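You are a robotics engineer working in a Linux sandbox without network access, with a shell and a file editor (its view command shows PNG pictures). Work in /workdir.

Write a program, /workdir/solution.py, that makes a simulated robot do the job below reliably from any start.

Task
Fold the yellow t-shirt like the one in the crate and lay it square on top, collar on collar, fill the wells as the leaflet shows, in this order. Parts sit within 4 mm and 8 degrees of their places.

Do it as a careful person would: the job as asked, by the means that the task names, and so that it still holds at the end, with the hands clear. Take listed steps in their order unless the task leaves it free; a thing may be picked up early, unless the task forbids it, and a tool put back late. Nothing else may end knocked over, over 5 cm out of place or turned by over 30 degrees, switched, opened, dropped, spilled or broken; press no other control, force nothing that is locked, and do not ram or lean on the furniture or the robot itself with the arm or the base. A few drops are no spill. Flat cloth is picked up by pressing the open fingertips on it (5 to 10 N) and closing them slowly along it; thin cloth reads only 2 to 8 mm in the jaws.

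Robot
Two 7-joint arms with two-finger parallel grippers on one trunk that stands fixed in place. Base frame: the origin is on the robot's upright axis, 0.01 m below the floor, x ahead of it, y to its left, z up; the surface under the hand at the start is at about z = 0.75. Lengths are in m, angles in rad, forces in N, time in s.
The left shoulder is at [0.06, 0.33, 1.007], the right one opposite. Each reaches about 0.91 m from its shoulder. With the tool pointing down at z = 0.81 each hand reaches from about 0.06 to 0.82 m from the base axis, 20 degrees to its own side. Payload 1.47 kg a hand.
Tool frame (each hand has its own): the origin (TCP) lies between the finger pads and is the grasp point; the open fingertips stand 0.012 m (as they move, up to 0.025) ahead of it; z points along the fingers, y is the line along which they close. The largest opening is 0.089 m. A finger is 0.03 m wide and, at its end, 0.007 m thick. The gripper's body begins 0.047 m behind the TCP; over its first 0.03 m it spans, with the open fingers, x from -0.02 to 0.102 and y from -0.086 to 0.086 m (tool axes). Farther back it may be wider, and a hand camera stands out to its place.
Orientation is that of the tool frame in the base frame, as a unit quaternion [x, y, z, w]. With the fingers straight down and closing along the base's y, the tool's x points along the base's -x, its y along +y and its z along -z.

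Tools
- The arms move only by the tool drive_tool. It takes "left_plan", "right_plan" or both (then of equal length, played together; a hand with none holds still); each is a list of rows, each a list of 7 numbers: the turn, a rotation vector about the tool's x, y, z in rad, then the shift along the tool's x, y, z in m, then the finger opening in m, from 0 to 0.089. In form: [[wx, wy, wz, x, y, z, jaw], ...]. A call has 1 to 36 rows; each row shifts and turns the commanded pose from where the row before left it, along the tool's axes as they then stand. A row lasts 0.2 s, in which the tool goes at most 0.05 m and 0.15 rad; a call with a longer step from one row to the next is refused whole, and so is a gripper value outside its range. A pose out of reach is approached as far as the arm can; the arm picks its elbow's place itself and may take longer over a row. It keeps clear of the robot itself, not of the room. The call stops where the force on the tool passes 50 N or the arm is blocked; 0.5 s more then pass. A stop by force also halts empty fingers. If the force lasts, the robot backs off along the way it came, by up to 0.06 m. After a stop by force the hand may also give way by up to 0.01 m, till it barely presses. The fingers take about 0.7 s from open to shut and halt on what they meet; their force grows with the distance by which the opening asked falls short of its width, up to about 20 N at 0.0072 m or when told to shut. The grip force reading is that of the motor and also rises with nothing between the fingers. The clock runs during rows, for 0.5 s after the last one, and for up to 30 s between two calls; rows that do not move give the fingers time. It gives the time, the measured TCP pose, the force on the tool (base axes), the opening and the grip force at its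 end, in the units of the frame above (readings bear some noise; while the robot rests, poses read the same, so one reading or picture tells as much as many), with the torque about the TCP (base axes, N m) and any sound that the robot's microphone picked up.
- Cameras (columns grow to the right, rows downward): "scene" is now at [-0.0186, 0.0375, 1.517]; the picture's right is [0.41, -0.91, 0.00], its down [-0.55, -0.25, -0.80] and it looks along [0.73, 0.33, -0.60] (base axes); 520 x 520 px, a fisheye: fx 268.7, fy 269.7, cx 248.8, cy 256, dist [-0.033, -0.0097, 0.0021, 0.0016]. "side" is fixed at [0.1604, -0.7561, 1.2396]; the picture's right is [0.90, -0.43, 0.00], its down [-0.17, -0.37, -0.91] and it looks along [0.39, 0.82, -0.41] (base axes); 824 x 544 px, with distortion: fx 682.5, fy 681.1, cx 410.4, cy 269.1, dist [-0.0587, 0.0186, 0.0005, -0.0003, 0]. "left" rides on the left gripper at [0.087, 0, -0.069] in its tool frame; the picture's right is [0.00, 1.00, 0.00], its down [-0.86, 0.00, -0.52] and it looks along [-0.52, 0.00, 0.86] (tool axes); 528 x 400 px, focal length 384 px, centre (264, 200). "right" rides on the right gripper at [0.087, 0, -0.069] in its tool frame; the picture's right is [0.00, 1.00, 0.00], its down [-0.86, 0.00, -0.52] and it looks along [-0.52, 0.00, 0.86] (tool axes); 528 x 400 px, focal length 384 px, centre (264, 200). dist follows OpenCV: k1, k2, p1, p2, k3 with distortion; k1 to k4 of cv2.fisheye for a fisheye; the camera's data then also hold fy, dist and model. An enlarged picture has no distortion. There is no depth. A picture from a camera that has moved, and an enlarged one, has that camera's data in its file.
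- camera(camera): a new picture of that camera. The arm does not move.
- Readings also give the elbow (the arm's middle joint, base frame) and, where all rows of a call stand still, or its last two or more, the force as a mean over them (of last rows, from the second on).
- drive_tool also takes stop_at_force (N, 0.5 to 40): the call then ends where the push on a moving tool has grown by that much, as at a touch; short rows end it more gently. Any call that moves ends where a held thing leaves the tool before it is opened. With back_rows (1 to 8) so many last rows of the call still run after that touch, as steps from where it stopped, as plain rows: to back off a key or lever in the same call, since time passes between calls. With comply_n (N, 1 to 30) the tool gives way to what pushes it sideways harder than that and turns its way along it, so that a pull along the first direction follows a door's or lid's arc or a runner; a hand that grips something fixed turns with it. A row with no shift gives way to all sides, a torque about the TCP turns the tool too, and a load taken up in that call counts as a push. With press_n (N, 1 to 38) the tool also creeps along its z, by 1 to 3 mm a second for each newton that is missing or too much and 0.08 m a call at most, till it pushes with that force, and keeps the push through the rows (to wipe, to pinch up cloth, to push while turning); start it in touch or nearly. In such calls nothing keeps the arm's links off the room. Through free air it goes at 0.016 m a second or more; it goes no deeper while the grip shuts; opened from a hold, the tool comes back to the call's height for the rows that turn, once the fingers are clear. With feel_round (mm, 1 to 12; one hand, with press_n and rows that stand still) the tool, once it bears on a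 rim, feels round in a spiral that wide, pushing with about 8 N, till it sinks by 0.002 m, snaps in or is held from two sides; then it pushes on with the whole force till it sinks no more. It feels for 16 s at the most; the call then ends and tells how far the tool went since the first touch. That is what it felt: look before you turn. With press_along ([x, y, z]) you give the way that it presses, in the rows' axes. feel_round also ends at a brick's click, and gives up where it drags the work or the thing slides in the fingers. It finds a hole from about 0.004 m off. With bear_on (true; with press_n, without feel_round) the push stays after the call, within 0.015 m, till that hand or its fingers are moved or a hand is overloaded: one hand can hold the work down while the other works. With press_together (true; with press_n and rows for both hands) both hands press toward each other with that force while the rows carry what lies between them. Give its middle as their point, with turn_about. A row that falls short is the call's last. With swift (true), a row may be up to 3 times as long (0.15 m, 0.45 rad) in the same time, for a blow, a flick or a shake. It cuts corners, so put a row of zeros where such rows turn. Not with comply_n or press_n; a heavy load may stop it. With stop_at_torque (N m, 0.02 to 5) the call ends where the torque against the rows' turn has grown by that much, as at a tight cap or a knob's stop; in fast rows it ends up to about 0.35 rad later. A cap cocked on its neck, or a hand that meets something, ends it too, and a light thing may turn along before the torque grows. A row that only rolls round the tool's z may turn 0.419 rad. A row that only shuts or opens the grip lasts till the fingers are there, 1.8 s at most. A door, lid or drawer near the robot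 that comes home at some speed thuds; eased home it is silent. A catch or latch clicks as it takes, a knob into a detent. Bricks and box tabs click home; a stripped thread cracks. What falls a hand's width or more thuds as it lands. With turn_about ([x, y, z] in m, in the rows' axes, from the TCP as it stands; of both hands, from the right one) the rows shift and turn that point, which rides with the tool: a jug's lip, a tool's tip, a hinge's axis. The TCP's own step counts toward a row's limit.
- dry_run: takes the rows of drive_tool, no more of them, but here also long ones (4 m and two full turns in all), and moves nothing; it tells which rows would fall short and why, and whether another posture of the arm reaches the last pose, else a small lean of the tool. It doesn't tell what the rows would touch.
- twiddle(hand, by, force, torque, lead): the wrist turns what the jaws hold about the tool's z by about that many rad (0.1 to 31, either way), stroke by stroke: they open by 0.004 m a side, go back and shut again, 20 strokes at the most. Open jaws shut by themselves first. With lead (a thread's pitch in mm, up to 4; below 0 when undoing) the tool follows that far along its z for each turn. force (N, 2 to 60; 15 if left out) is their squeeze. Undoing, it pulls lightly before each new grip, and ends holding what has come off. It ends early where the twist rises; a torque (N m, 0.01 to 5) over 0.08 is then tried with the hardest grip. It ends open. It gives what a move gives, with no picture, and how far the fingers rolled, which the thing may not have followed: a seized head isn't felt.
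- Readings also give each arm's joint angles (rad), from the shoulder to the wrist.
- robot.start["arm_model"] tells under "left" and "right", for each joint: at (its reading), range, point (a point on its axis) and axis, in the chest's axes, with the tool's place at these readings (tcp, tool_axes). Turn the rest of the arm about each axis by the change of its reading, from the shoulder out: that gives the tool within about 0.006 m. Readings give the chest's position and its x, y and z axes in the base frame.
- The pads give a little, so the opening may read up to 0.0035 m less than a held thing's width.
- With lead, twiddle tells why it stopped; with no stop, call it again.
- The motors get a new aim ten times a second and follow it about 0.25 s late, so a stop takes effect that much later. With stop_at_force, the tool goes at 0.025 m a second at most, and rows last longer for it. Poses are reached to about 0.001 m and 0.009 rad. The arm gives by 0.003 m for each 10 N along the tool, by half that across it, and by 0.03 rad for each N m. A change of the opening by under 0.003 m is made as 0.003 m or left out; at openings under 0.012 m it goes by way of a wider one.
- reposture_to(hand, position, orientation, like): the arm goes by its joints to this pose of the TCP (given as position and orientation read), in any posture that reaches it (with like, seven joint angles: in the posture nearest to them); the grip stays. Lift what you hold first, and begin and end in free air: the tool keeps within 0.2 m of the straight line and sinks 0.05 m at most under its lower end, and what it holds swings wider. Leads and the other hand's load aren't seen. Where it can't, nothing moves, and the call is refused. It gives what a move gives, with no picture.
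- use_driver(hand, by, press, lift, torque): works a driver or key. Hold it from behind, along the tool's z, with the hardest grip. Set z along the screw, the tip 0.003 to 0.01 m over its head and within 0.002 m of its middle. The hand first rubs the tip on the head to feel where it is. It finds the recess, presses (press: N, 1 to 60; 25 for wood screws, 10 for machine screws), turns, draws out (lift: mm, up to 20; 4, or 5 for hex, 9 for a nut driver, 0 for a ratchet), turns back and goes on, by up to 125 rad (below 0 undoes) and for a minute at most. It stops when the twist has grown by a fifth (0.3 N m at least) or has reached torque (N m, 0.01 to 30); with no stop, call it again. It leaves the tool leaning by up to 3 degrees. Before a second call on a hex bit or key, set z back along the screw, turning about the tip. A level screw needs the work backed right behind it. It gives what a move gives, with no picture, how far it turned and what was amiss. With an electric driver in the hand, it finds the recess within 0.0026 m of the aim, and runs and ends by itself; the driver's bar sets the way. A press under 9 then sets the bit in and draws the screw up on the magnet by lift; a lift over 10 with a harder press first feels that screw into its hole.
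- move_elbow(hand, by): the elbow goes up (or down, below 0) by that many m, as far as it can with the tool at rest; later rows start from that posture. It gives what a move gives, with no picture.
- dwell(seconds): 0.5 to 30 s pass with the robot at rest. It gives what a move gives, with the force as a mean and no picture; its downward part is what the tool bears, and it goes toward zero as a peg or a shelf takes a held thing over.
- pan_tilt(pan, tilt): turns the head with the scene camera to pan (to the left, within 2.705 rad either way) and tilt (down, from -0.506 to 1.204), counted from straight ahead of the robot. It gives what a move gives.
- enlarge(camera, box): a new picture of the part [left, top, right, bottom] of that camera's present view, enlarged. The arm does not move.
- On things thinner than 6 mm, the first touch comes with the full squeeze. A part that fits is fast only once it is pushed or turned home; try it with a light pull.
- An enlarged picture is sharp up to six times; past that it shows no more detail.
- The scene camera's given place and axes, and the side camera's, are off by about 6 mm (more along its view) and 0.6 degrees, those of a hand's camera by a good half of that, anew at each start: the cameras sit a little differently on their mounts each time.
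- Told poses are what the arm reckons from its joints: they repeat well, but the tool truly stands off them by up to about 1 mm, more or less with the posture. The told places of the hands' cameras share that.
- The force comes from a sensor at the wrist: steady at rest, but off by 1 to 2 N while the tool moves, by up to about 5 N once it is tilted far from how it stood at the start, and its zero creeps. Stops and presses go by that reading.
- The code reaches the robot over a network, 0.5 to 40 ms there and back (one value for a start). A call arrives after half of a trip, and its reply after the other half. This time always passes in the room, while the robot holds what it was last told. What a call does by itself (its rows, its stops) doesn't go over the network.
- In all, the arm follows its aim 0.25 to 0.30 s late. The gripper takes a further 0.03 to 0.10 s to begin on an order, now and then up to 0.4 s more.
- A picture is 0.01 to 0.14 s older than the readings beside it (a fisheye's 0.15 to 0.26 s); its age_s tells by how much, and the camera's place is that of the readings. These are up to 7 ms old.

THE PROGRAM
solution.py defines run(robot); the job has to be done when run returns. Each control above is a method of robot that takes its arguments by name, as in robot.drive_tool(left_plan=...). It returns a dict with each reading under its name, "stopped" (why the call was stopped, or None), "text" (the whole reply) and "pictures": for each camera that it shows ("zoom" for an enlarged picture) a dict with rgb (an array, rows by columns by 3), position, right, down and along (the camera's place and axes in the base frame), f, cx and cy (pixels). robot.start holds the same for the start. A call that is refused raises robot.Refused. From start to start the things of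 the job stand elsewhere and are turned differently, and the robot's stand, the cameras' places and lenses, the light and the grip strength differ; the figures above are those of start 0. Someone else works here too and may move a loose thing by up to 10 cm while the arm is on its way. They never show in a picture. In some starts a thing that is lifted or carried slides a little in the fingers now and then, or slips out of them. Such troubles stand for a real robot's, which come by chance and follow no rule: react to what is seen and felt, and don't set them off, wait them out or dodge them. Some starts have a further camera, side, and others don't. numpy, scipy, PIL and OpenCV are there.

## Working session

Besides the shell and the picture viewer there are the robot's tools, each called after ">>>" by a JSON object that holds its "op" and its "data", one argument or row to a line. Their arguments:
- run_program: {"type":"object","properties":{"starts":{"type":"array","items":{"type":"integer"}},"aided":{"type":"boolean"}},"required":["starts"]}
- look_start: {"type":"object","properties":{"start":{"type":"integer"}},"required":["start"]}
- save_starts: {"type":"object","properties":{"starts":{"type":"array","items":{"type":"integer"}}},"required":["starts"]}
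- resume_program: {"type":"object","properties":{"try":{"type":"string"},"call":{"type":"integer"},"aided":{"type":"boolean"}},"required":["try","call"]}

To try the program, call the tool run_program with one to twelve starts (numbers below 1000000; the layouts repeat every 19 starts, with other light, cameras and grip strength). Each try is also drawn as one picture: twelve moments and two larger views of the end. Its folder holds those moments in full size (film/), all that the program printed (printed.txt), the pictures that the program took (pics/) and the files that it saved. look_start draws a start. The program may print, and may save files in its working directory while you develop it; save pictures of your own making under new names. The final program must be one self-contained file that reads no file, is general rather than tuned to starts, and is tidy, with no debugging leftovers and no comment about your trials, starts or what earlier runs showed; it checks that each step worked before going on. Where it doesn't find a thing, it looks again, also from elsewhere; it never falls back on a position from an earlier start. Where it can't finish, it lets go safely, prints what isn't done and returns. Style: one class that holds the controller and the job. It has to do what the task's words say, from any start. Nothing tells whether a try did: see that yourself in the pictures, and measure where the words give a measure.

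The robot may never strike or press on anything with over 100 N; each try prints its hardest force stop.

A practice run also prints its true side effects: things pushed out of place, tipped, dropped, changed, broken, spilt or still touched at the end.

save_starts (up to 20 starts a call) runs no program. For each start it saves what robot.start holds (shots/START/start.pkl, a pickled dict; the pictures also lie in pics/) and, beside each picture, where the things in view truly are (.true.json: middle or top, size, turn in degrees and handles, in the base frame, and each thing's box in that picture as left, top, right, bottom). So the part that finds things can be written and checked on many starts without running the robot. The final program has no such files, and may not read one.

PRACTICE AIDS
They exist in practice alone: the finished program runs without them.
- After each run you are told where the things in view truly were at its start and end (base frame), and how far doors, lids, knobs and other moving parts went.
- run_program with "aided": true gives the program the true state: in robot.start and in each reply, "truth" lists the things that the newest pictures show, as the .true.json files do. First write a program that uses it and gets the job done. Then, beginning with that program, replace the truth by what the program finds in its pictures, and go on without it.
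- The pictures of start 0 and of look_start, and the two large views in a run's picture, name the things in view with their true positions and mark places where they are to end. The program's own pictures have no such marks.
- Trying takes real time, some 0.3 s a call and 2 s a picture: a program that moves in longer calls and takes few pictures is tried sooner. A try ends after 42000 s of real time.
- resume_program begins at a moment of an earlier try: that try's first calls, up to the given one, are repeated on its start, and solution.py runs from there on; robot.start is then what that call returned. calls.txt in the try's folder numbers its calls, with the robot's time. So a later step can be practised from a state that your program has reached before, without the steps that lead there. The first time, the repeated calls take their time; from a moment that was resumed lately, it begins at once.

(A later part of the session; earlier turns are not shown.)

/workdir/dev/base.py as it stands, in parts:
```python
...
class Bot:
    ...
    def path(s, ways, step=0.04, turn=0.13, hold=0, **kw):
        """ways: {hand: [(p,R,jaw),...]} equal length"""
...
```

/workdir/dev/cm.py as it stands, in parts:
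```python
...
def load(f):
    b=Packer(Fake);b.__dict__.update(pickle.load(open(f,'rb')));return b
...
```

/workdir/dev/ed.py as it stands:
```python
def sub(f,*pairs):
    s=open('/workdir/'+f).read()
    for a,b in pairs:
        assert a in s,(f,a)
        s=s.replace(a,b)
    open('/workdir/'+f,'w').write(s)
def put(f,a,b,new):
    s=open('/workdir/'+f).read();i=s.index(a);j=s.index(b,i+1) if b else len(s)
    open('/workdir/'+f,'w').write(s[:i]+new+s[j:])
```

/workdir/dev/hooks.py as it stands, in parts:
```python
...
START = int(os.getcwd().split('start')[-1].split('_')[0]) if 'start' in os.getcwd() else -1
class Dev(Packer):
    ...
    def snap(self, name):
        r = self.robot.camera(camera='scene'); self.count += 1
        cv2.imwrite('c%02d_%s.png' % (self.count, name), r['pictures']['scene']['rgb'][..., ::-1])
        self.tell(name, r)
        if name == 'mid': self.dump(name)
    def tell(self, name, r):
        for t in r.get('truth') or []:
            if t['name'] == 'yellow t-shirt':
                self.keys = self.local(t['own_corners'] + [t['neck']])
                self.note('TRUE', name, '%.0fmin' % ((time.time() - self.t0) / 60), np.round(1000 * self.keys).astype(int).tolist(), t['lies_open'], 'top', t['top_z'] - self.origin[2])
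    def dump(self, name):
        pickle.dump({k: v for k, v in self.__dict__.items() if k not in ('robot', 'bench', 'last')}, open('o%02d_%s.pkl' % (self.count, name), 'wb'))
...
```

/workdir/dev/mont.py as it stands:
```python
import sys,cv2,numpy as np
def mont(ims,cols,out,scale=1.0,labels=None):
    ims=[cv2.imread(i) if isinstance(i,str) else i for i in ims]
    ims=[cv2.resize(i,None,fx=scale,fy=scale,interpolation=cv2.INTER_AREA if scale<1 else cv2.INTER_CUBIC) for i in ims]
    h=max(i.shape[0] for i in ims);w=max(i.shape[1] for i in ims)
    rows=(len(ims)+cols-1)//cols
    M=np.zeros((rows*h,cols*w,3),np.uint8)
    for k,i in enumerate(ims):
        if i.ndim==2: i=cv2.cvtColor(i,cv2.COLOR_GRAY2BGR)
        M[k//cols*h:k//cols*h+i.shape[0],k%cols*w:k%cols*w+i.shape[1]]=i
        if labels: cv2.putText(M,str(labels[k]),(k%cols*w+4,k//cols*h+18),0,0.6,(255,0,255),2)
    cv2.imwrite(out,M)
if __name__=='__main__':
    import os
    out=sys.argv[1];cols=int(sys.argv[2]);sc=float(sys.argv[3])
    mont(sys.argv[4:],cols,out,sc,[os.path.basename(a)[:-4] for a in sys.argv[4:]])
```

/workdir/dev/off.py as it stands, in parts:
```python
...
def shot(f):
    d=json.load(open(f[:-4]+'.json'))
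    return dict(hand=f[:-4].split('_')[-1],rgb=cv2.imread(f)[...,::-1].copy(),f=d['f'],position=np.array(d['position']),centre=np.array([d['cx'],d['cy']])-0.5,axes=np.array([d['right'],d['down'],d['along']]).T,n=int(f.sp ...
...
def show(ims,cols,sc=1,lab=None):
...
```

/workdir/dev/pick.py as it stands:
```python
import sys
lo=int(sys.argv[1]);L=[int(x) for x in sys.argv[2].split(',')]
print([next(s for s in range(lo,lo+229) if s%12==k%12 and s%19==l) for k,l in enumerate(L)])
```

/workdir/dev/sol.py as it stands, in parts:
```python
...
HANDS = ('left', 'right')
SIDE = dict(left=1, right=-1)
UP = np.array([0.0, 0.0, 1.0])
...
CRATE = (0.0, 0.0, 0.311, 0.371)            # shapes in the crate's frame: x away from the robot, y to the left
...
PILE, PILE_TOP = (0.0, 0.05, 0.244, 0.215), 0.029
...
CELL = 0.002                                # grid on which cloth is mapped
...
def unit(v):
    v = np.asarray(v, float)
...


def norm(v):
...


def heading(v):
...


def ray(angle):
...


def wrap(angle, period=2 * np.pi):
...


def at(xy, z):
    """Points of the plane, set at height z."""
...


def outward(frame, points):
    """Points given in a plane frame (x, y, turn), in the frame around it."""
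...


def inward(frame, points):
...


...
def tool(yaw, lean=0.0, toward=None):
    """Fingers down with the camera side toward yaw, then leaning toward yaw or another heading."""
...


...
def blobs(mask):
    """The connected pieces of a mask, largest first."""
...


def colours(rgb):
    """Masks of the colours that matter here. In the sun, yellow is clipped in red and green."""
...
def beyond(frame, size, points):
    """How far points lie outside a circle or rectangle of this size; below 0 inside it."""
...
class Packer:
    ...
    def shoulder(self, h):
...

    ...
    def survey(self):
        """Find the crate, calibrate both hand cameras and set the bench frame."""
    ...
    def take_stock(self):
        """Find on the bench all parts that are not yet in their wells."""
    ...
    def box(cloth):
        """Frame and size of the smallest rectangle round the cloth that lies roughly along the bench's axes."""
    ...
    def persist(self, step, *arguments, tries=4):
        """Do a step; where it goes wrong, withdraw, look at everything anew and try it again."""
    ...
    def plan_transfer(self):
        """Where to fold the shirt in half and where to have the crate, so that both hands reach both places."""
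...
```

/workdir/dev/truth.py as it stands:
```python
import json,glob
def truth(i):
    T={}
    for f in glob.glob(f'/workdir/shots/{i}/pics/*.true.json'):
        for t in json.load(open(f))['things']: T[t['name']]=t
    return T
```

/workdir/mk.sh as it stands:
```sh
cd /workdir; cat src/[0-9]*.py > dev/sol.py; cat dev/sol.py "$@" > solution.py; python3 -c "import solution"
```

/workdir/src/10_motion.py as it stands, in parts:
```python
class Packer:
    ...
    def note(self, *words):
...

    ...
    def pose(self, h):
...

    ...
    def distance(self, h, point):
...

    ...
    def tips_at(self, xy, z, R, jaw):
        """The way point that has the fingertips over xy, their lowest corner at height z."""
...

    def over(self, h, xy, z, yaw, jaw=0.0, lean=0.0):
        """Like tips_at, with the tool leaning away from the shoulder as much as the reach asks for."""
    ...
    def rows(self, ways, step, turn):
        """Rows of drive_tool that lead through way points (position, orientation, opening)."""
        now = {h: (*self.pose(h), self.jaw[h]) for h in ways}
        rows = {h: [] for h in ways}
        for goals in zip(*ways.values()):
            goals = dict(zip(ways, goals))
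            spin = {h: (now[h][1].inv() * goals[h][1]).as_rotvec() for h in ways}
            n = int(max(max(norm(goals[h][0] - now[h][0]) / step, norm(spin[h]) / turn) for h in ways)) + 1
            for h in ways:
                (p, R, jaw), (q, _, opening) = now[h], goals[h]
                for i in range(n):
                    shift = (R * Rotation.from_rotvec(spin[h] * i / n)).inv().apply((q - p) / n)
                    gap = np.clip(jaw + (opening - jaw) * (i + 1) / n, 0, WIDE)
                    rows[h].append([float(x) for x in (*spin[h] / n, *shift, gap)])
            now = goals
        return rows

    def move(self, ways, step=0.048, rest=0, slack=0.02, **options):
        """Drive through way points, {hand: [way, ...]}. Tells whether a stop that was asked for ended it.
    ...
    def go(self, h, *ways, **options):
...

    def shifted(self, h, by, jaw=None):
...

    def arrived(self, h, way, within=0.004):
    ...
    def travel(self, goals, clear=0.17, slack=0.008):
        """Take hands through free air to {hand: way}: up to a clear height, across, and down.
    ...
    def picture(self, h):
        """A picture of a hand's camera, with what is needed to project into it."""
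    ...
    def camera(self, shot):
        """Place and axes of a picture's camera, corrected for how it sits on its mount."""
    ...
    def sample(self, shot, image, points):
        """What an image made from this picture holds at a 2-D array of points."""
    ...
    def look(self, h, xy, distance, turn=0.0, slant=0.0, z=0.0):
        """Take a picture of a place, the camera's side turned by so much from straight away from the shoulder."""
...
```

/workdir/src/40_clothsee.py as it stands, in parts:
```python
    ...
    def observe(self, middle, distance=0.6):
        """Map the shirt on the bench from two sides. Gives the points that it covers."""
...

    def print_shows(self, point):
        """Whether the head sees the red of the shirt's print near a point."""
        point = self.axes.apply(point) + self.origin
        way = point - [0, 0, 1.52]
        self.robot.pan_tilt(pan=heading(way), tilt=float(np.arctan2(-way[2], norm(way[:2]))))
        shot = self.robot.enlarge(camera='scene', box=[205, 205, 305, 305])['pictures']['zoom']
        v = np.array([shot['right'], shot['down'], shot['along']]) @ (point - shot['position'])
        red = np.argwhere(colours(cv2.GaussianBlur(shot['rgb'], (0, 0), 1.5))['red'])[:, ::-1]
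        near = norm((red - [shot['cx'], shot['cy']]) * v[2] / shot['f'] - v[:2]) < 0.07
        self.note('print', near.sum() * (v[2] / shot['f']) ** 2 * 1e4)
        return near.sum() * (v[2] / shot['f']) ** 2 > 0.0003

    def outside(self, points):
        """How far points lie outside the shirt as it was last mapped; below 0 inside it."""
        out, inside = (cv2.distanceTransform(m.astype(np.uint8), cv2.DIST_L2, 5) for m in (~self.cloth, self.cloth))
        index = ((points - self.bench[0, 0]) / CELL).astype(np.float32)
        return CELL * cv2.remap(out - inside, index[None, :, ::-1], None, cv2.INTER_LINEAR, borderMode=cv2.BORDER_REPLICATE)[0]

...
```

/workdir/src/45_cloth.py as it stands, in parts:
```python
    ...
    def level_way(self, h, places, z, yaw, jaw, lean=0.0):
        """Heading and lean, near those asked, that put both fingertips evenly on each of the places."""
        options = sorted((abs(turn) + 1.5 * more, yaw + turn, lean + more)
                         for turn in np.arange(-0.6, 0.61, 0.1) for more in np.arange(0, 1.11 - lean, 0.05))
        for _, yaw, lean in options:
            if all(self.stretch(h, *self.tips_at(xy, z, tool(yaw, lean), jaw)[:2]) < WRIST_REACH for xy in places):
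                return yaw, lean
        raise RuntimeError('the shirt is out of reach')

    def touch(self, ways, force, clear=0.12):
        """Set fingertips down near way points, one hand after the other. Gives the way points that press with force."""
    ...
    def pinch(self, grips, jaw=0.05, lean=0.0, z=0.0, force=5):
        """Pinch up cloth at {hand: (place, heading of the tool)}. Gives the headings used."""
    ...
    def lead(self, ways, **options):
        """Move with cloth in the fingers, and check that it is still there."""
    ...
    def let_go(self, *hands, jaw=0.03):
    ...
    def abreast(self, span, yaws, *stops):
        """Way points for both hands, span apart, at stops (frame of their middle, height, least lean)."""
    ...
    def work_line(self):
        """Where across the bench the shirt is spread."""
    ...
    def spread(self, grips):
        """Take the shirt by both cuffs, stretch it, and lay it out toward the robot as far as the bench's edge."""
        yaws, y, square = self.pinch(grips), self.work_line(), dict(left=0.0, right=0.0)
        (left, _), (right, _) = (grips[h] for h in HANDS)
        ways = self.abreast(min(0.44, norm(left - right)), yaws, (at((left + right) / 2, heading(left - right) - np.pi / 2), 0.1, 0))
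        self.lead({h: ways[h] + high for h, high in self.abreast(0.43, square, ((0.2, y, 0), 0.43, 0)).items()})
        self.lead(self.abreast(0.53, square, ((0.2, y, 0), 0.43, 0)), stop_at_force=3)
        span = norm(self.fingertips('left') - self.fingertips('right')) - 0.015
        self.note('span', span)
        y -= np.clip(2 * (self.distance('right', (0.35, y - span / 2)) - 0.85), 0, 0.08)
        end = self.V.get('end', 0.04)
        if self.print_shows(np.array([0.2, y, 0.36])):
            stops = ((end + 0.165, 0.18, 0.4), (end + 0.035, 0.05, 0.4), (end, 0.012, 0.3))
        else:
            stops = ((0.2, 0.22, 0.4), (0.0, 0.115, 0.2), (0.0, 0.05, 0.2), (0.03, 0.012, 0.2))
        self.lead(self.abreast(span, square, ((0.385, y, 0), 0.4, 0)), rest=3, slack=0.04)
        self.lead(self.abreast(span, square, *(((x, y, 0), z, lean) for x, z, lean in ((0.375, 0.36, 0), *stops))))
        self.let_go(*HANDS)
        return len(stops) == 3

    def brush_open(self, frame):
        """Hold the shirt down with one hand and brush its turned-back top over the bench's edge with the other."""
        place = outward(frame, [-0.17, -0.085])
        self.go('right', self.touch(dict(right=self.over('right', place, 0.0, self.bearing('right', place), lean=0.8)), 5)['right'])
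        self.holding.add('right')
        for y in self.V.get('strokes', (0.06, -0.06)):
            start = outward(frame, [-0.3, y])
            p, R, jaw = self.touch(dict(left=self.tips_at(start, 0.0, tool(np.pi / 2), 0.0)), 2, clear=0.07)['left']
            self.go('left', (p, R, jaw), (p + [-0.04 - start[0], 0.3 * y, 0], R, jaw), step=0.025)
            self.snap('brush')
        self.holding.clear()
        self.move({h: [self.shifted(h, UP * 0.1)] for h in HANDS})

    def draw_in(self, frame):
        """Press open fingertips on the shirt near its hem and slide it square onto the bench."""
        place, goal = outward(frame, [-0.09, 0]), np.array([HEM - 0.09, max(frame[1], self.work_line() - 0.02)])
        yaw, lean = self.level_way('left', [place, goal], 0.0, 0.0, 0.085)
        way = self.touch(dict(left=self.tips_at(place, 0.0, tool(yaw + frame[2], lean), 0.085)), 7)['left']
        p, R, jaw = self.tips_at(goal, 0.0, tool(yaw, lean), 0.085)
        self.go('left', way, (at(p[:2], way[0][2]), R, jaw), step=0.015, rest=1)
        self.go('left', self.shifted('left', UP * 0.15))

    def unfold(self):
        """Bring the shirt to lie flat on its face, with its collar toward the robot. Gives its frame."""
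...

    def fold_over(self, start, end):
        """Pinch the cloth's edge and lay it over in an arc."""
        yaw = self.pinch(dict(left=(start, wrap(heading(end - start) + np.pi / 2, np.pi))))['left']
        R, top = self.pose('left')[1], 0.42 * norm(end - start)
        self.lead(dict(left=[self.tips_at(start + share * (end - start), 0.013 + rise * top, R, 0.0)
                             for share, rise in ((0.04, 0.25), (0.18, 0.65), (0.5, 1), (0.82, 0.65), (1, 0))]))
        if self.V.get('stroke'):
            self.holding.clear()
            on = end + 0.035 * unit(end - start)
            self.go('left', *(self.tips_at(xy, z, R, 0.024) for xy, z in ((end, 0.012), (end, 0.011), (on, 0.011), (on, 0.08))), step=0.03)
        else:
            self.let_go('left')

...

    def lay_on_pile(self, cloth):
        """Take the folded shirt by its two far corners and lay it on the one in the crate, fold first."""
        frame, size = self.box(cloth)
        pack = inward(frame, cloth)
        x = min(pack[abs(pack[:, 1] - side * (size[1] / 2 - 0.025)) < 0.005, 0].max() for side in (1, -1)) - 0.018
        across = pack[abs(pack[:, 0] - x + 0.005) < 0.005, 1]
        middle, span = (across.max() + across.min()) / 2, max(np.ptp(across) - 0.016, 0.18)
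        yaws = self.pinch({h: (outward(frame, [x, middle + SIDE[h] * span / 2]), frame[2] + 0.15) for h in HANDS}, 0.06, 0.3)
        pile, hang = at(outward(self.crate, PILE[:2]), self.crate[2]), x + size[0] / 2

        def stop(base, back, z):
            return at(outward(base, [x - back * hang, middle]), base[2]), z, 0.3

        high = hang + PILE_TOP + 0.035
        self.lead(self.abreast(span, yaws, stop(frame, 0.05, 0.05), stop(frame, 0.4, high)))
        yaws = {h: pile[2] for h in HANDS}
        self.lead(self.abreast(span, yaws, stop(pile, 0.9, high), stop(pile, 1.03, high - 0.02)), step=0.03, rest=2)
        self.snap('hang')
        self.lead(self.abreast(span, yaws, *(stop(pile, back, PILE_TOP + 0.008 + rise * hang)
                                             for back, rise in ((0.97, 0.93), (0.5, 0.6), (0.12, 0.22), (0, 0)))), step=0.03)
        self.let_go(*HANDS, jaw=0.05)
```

View /workdir/tmp/a.png

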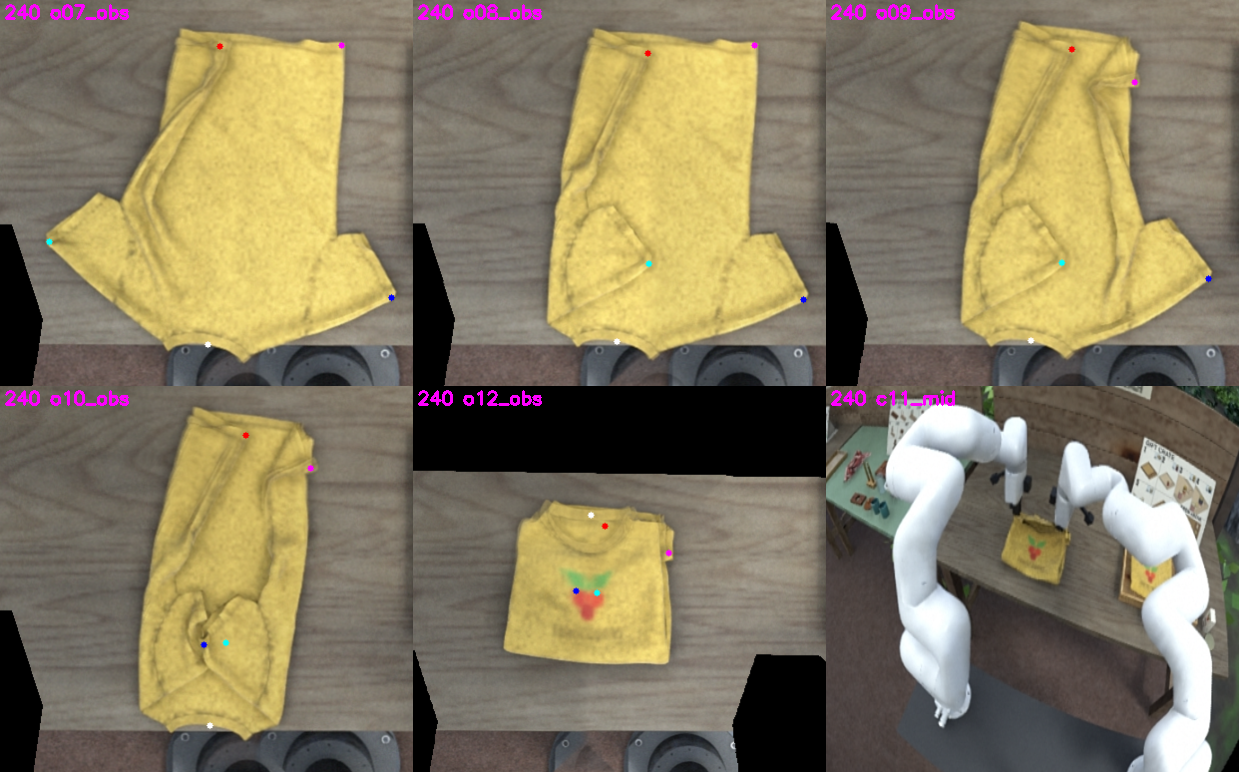

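```bash
cd /workdir && cat dev/off.py && cat > tmp/t.py <<'E'
import sys;sys.path.insert(0,'dev')
from cm import *
b=load('runs/024_start240/o11_mid.pkl')
show([s['rgb'] for s in b.shots],2,1,['l','r'])
b=load('runs/025_start345/o14_obs.pkl');print(b.shoulder('left'),b.shoulder('right'),b.box(b.bench[b.cloth]))
E
python tmp/t.py
```

```text
import sys,json,glob,pickle,os;sys.path.insert(0,'/workdir/dev')
os.system('cd /workdir; cat src/[0-9]*.py > dev/sol.py')
from sol import *
from mont import mont
np.set_printoptions(precision=4,suppress=True,linewidth=170)
class Fake: start={}
def shot(f):
    d=json.load(open(f[:-4]+'.json'))
    return dict(hand=f[:-4].split('_')[-1],rgb=cv2.imread(f)[...,::-1].copy(),f=d['f'],position=np.array(d['position']),centre=np.array([d['cx'],d['cy']])-0.5,axes=np.array([d['right'],d['down'],d['along']]).T,n=int(f.split('/')[-1].split('_')[0]))
def shots(run):
    return sorted([shot(f) for f in glob.glob(f'/workdir/runs/{run}/pics/*t.png') if '/000_' not in f],key=lambda s:s['n'])
def show(ims,cols,sc=1,lab=None):
    mont([np.ascontiguousarray((i if i.ndim==3 else np.dstack([i]*3))[...,::-1]).astype(np.uint8) for i in ims],cols,'/workdir/tmp/a.png',sc,[str(x) for x in lab] if lab else ['']*len(ims))
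from truth import truth
def cal17(s):
    D=pickle.load(open(f'/workdir/runs/017_start{s}/d.pkl','rb'));b=Packer(Fake);F=D['F'];T=truth(s);Z=[]
    for h in HANDS:
        t = outward(F, [-0.15, -0.08] if h == 'right' else [-0.15, 0.25]); sh = b.shoulder(h)[:2]; t = sh + unit(t - sh) * min(norm(t - sh), 0.62)
        Z.append(b.calibrate(h,D[h],t))
    b.origin[2]+=np.mean(Z)
    return b,D,T,Z
def cal20(s):
    D=pickle.load(open(f'/workdir/runs/020_start{s}/d.pkl','rb'));b=Packer(Fake);F=D['F'];T=truth(s if s!=101 else 6)
    b.origin[:2] = outward(F, [-0.28, 0.185]); b.axes = Rotation.from_euler('z', F[2])
    Z=[b.calibrate(h,D[h],D['t'+h]) for h in HANDS]
    b.origin[2]+=np.mean(Z)
    return b,D,T,Z
def old(f):
    d=pickle.load(open(f,'rb'));b=Packer(Fake);b.origin=np.array([*d['o'],d['zt']]);b.axes=Rotation.from_euler('z',d['a']);b.crate=np.array([.29,-.185,0])
    S=[dict(hand='left',rgb=np.ascontiguousarray(p['rgb']),f=p['f'],position=np.array(p['position']),centre=np.array([p['cx'],p['cy']])-0.5,axes=np.array([p['right'],p['down'],p['along']]).T) for p in d['pics']]
    return b,S,b.local(d['truth']['own_corners']+[d['truth']['neck']])[:,:2]
[-0.4237  0.3724  0.2606] [-0.4161 -0.2876  0.2606] (array([ 0.226 ,  0.3318, -0.05  ]), array([0.4453, 0.1917]))
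```

View /workdir/tmp/a.png

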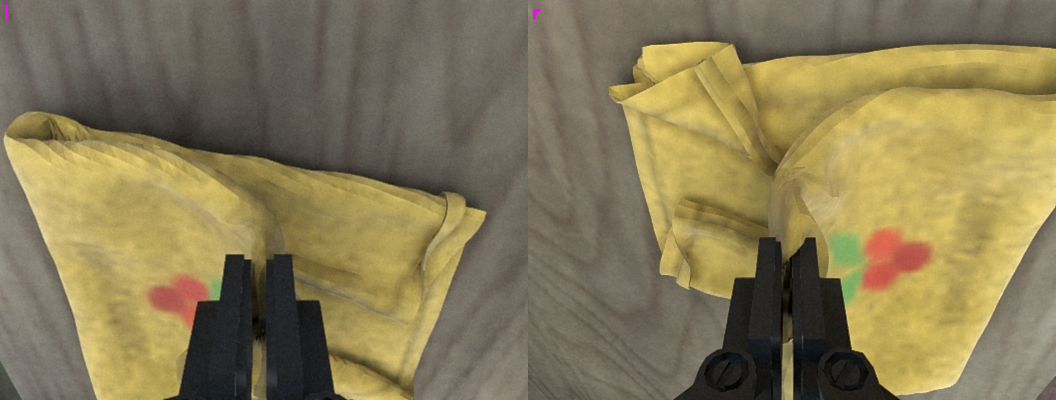

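```bash
cd /workdir
cat > tmp/e.py <<'E'
import sys;sys.path.insert(0,'dev')
from ed import *
sub('src/10_motion.py',
("""        for h in ways:
            if norm(self.pose(h)[0] - ways[h][-1][0]) > slack:
""","""        if not all(self.arrived(h, ways[h][-1]) for h in ways):
            self.last = self.robot.dwell(seconds=0.5)
        for h in ways:
            if norm(self.pose(h)[0] - ways[h][-1][0]) > slack:
"""))
sub('src/45_cloth.py',
("""        options = sorted((abs(turn) + 1.5 * more, yaw + turn, lean + more)
                         for turn in np.arange(-0.6, 0.61, 0.1) for more in np.arange(0, 1.11 - lean, 0.05))
""","""        options = sorted((abs(turn) + 1.5 * abs(other - lean), yaw + turn, other)
                         for turn in np.arange(-0.6, 0.61, 0.1) for other in np.arange(-0.3, 1.11, 0.05))
"""),
("end = self.V.get('end', 0.04)","end = 0.03"),
("(0.03, 0.012, 0.2))","(self.V.get('back', 0.03), 0.012, 0.2))"),
("if self.print_shows(np.array([0.2, y, 0.36])):","if self.print_shows(np.array([0.2, y, 0.36])):"))
sub('src/40_clothsee.py',("** 2 > 0.0003","** 2 > 0.00005"))
put('src/45_cloth.py','    def brush_open','    def draw_in','''    def brush_open(self, frame):
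        """Hold the shirt down with one hand and brush its turned-back top over the bench's edge with the other."""
        pin = outward(frame, [0.25 - frame[0], -0.09])
        bearing = self.bearing('right', pin)
        pin -= max(0.0, self.distance('right', pin) - 0.85) * ray(bearing)
        self.go('right', self.touch(dict(right=self.over('right', pin, 0.0, bearing, lean=0.8)), 5)['right'])
        self.holding.add('right')
        for x, y in self.V.get('strokes'):
            start = outward(frame, [x - frame[0], y])
            start[0] -= max(0.0, 0.13 - inward(at(pin, bearing), start)[1]) / np.sin(bearing)
            end = np.array([-0.04, start[1] + 0.3 * y])
            ways = [self.tips_at(xy, z, tool(np.pi / 2), 0.0) for xy, z in ((start, 0.05), (start, self.V['z']), (end, self.V['z']))]
            self.travel(dict(left=ways[0]), 0.07)
            self.go('left', *ways[1:], step=0.025)
            self.snap('brush')
        self.holding.clear()
        self.move({h: [self.shifted(h, UP * 0.1)] for h in HANDS})

''')
put('src/45_cloth.py','    def fold_over','    def lay_on_pile','''    def fold_over(self, start, end, stroke):
        """Pinch the cloth's edge, lay it over in an arc and stroke it down."""
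        self.pinch(dict(left=(start, wrap(heading(end - start) + np.pi / 2, np.pi))))
        R, top = self.pose('left')[1], 0.42 * norm(end - start)
        self.lead(dict(left=[self.tips_at(start + share * (end - start), 0.013 + rise * top, R, 0.0)
                             for share, rise in ((0.04, 0.25), (0.18, 0.65), (0.5, 1), (0.82, 0.5), (1, 0))]))
        if stroke:
            self.holding.clear()
            on = end + 0.035 * unit(end - start)
            self.go('left', *(self.tips_at(xy, z, R, 0.024) for xy, z in ((end, 0.012), (end, 0.011), (on, 0.011), (on, 0.08))), step=0.03)
        else:
            self.let_go('left')

    def fold_sides(self, frame):
        for side in (1, -1):
            for part in ('cuff', 'hem')[::self.V['order']]:
                shirt = inward(frame, self.bench[self.cloth]) * [1, side]
                if part == 'cuff':
                    x = shirt[np.argmax(shirt @ [-0.3, 1]), 0] + 0.035
                    end, stroke = (-0.32, -0.008), self.V['stroke'] > 0
                else:
                    x = shirt[np.argmax(shirt @ [1, 1]), 0] - 0.025
                    x -= max(0.0, self.distance('left', outward(frame, [x, side * 0.17])) - 0.86)
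                    end, stroke = (-0.035, 0.05), self.V['stroke'] > 1
                edge = shirt[abs(shirt[:, 0] - x) < 0.006, 1].max()
                self.fold_over(*outward(frame, [[x, side * (edge - 0.008)], [end[0], side * (end[1] + 0.015 * stroke * (part == 'hem'))]]), stroke)
                self.observe((0.24, frame[1]))

    def fold_in_half(self, cloth, y):
        """Take the strip by both shoulders, draw it back to line y, and lay the shoulders on the hem."""
        frame, size = self.box(cloth)
        strip = inward(frame, cloth)
        across = strip[abs(strip[:, 0] + size[0] / 2 - 0.05) < 0.01, 1]
        frame, span = at(outward(frame, [0, across.mean()]), frame[2]), np.ptp(across) - 0.036
        strip = inward(frame, cloth)
        places = {h: outward(frame, [strip[abs(strip[:, 1] - SIDE[h] * (span / 2 - 0.01)) < 0.005, 0].min() + 0.014,
                                     SIDE[h] * span / 2]) for h in HANDS}
        yaws = {h: SIDE[h] * np.pi / 2 for h in HANDS}
        self.pinch({h: (places[h], frame[2] + yaws[h]) for h in HANDS}, 0.06)
        back = max(self.shoulder('left')[0] + 0.25, -0.16)
        self.lead(self.abreast(span, yaws, (at((places['left'] + places['right']) / 2, frame[2]), 0.03, 0), *(
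            ((back + on, y, 0), z, 0) for on, z in ((0, 0.04), (0.035, 0.077), (0.13, 0.11), (0.31, 0.11)))), rest=1)
        hem = self.find_hem(back + 0.33)
        self.note('HEM', hem, back)
        self.snap('mid')
        yaws = {h: yaws[h] + hem[2] for h in HANDS}
        self.lead(self.abreast(span, yaws, *((at(outward(hem, [x, 0]), hem[2]), z, 0) for x, z in ((-0.045, 0.06), (-0.018, 0.02)))), step=0.04)
        self.let_go(*HANDS)

''')
put('src/40_clothsee.py','    def print_shows','    def print_shows'[:0] or '    def outside',open('src/40_clothsee.py').read().split('    def print_shows')[1].split('    def outside')[0].join(['    def print_shows','''    def find_hem(self, limit):
        """The frame of the strip's hem, as the hands see it beyond a depth while they hold the shoulders over it."""
        self.shots = [self.picture(h) for h in HANDS]
        mask = np.max([self.sample(shot, colours(cv2.GaussianBlur(shot['rgb'], (0, 0), 1.5))['yellow'].astype(np.uint8),
                                   at(self.bench, 0.012)) for shot in self.shots], 0)
        pieces = blobs(mask & (self.bench[..., 0] > limit) & (beyond(self.crate, CRATE[2:], self.bench) > 0.012))
        if not pieces or pieces[0].sum() * CELL ** 2 < 0.002:
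            raise RuntimeError('the hem does not show')
        cloth = self.bench[pieces[0]]
        ys = cloth[:, 1].mean() + np.linspace(-0.05, 0.05, 11)
        slope = np.polyfit(ys, [np.max(cloth[:, 0] * (abs(cloth[:, 1] - y) < 0.005)) for y in ys], 1)[0]
        frame = at(cloth.mean(0), np.clip(-0.7 * slope, -0.25, 0.25))
        x, y = inward(frame, cloth).T
        end = np.percentile(x, 98)
        return at(outward(frame, [end, np.percentile(y[x > end - 0.05], [1, 99]).mean()]), frame[2])

''']))
E
python tmp/e.py
cat > dev/d3.py <<'E'

def run(robot):
    b = Dev(robot); k = START % 12
    b.V = dict(strokes=[((0.16, 0), (0.11, 0.11), (0.1, -0.08)), ((0.1, 0.06), (0.1, -0.06), (0.1, 0))][k % 2], z=[0.006, 0.008][k // 6], back=[0.03, 0.08][k % 2], order=[1, -1][k // 2 % 2], stroke=k % 3, rounds=2); b.note(b.V)
    robot.pan_tilt(pan=0.4, tilt=0.85)
    b.survey(); b.take_stock()
    b.persist(b.clear_bench, -0.1)
    y = b.work_line()
    frame = b.unfold()
    b.fold_sides(frame)
    y2, goal = b.plan_transfer()
    b.fold_in_half(b.bench[b.cloth], y2)
    P = b.observe((0.16, y2), 0.45); b.note('BOX', *b.box(P))
    b.persist(b.slide_crate, goal); b.note(goal, b.crate)
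    b.lay_on_pile(P)
    p = outward(b.crate, PILE[:2]); b.shots = [b.look('right', p + [0, s * 0.05], 0.42, 0, 0.25 + 0.25 * s) for s in (-1, 1)]; b.count += 1; b.tell('end', robot.camera(camera='right')); b.dump('end')
E
cat > tmp/t.py <<'E'
import sys;sys.path.insert(0,'dev')
from cm import *
b=load('runs/024_start240/o11_mid.pkl');S=dict(zip(HANDS,b.shots));b.picture=lambda h:S[h]
print(b.find_hem(-0.07+0.33),b.keys,b.shoulder('left'))
E
python tmp/t.py; sh mk.sh dev/hooks.py dev/d3.py dev/tail.py; grep -h "print" runs/02[35]_start*/log.txt; grep -E "FIT|print" runs/025_start471/log.txt; ls runs/025_start471/pics | grep -i zoom;  ls runs/025_start470/pics | grep -i zoom
```

```text
[ 0.3236  0.3259 -0.0522] [[0.3014 0.334  0.0201]
 [0.2595 0.2294 0.0251]
 [0.2007 0.3689 0.0101]
 [0.1885 0.3411 0.0201]
 [0.1986 0.35   0.1171]] [-0.3496  0.447   0.2691]
[184] print 4.0743
[225] print 3.6862
[318] print 0.0
[379] print 0.0
[190] print 3.9491
[212] print 4.0215
[302] print 0.0
[360] print 0.8624
[419] print 1.6329
[192] print 2.9423
[146] FIT [ 0.3146  0.4308 -0.4393] 0.0863 0.2405
[192] print 2.9423
[215] FIT [ 0.2814  0.29   -0.0574] 0.0047 0.0782
[233] FIT [ 0.4561  0.292  -0.0098] 0.0088 0.0205
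163_zoom.json
163_zoom.png
185_zoom.json
185_zoom.png
251_zoom.json
251_zoom.png
295_zoom.json
295_zoom.png
338_zoom.json
338_zoom.png
```

```bash
cd /workdir && cat > tmp/t.py <<'E'
import sys;sys.path.insert(0,'dev')
from cm import *
F=sorted(glob.glob('runs/025_start*/pics/*zoom.png'))
show([cv2.resize(cv2.imread(f)[...,::-1],(300,300)) for f in F],5,1,[f[14:17]+' '+f[-12:-9] for f in F])
E
python tmp/t.py
```

```text
(no output)
```

View /workdir/tmp/a.png

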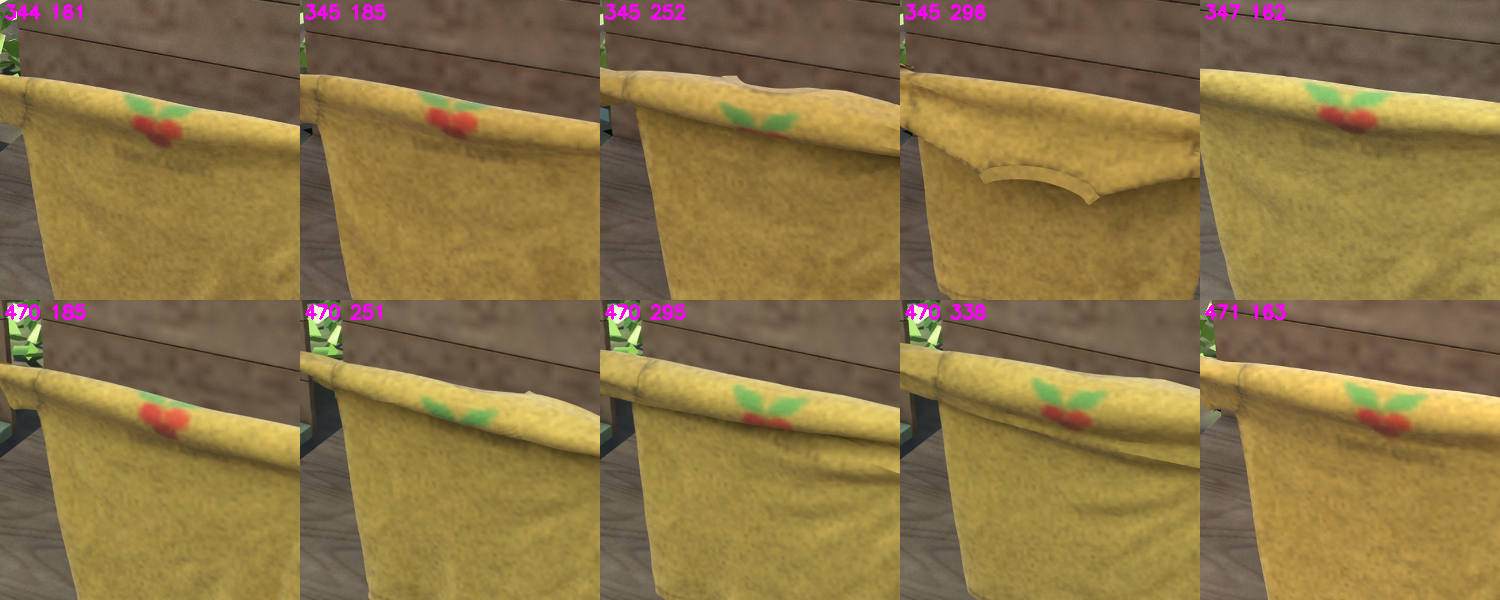

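```bash
cd /workdir && cat > tmp/e.py <<'E'
import sys;sys.path.insert(0,'dev')
from ed import *
sub('src/40_clothsee.py',
("sees the red of the shirt's print","sees the shirt's print"),
("""        red = np.argwhere(colours(cv2.GaussianBlur(shot['rgb'], (0, 0), 1.5))['red'])[:, ::-1]
        near = norm((red -""","""        tint = colours(cv2.GaussianBlur(shot['rgb'], (0, 0), 1.5))
        near = norm((np.argwhere(tint['red'] | tint['green'])[:, ::-1] -"""),("> 0.00005","> 0.0001"))
sub('src/45_cloth.py',("[0.2, y, 0.36]","[0.2, y, 0.38]"))
E
python tmp/e.py; sh mk.sh dev/hooks.py dev/d3.py dev/tail.py; python dev/pick.py 500 2,3,5,7,8,10,11,12,13,14,15,16
```

```text
[648, 649, 518, 615, 616, 713, 714, 715, 716, 717, 718, 719]
```

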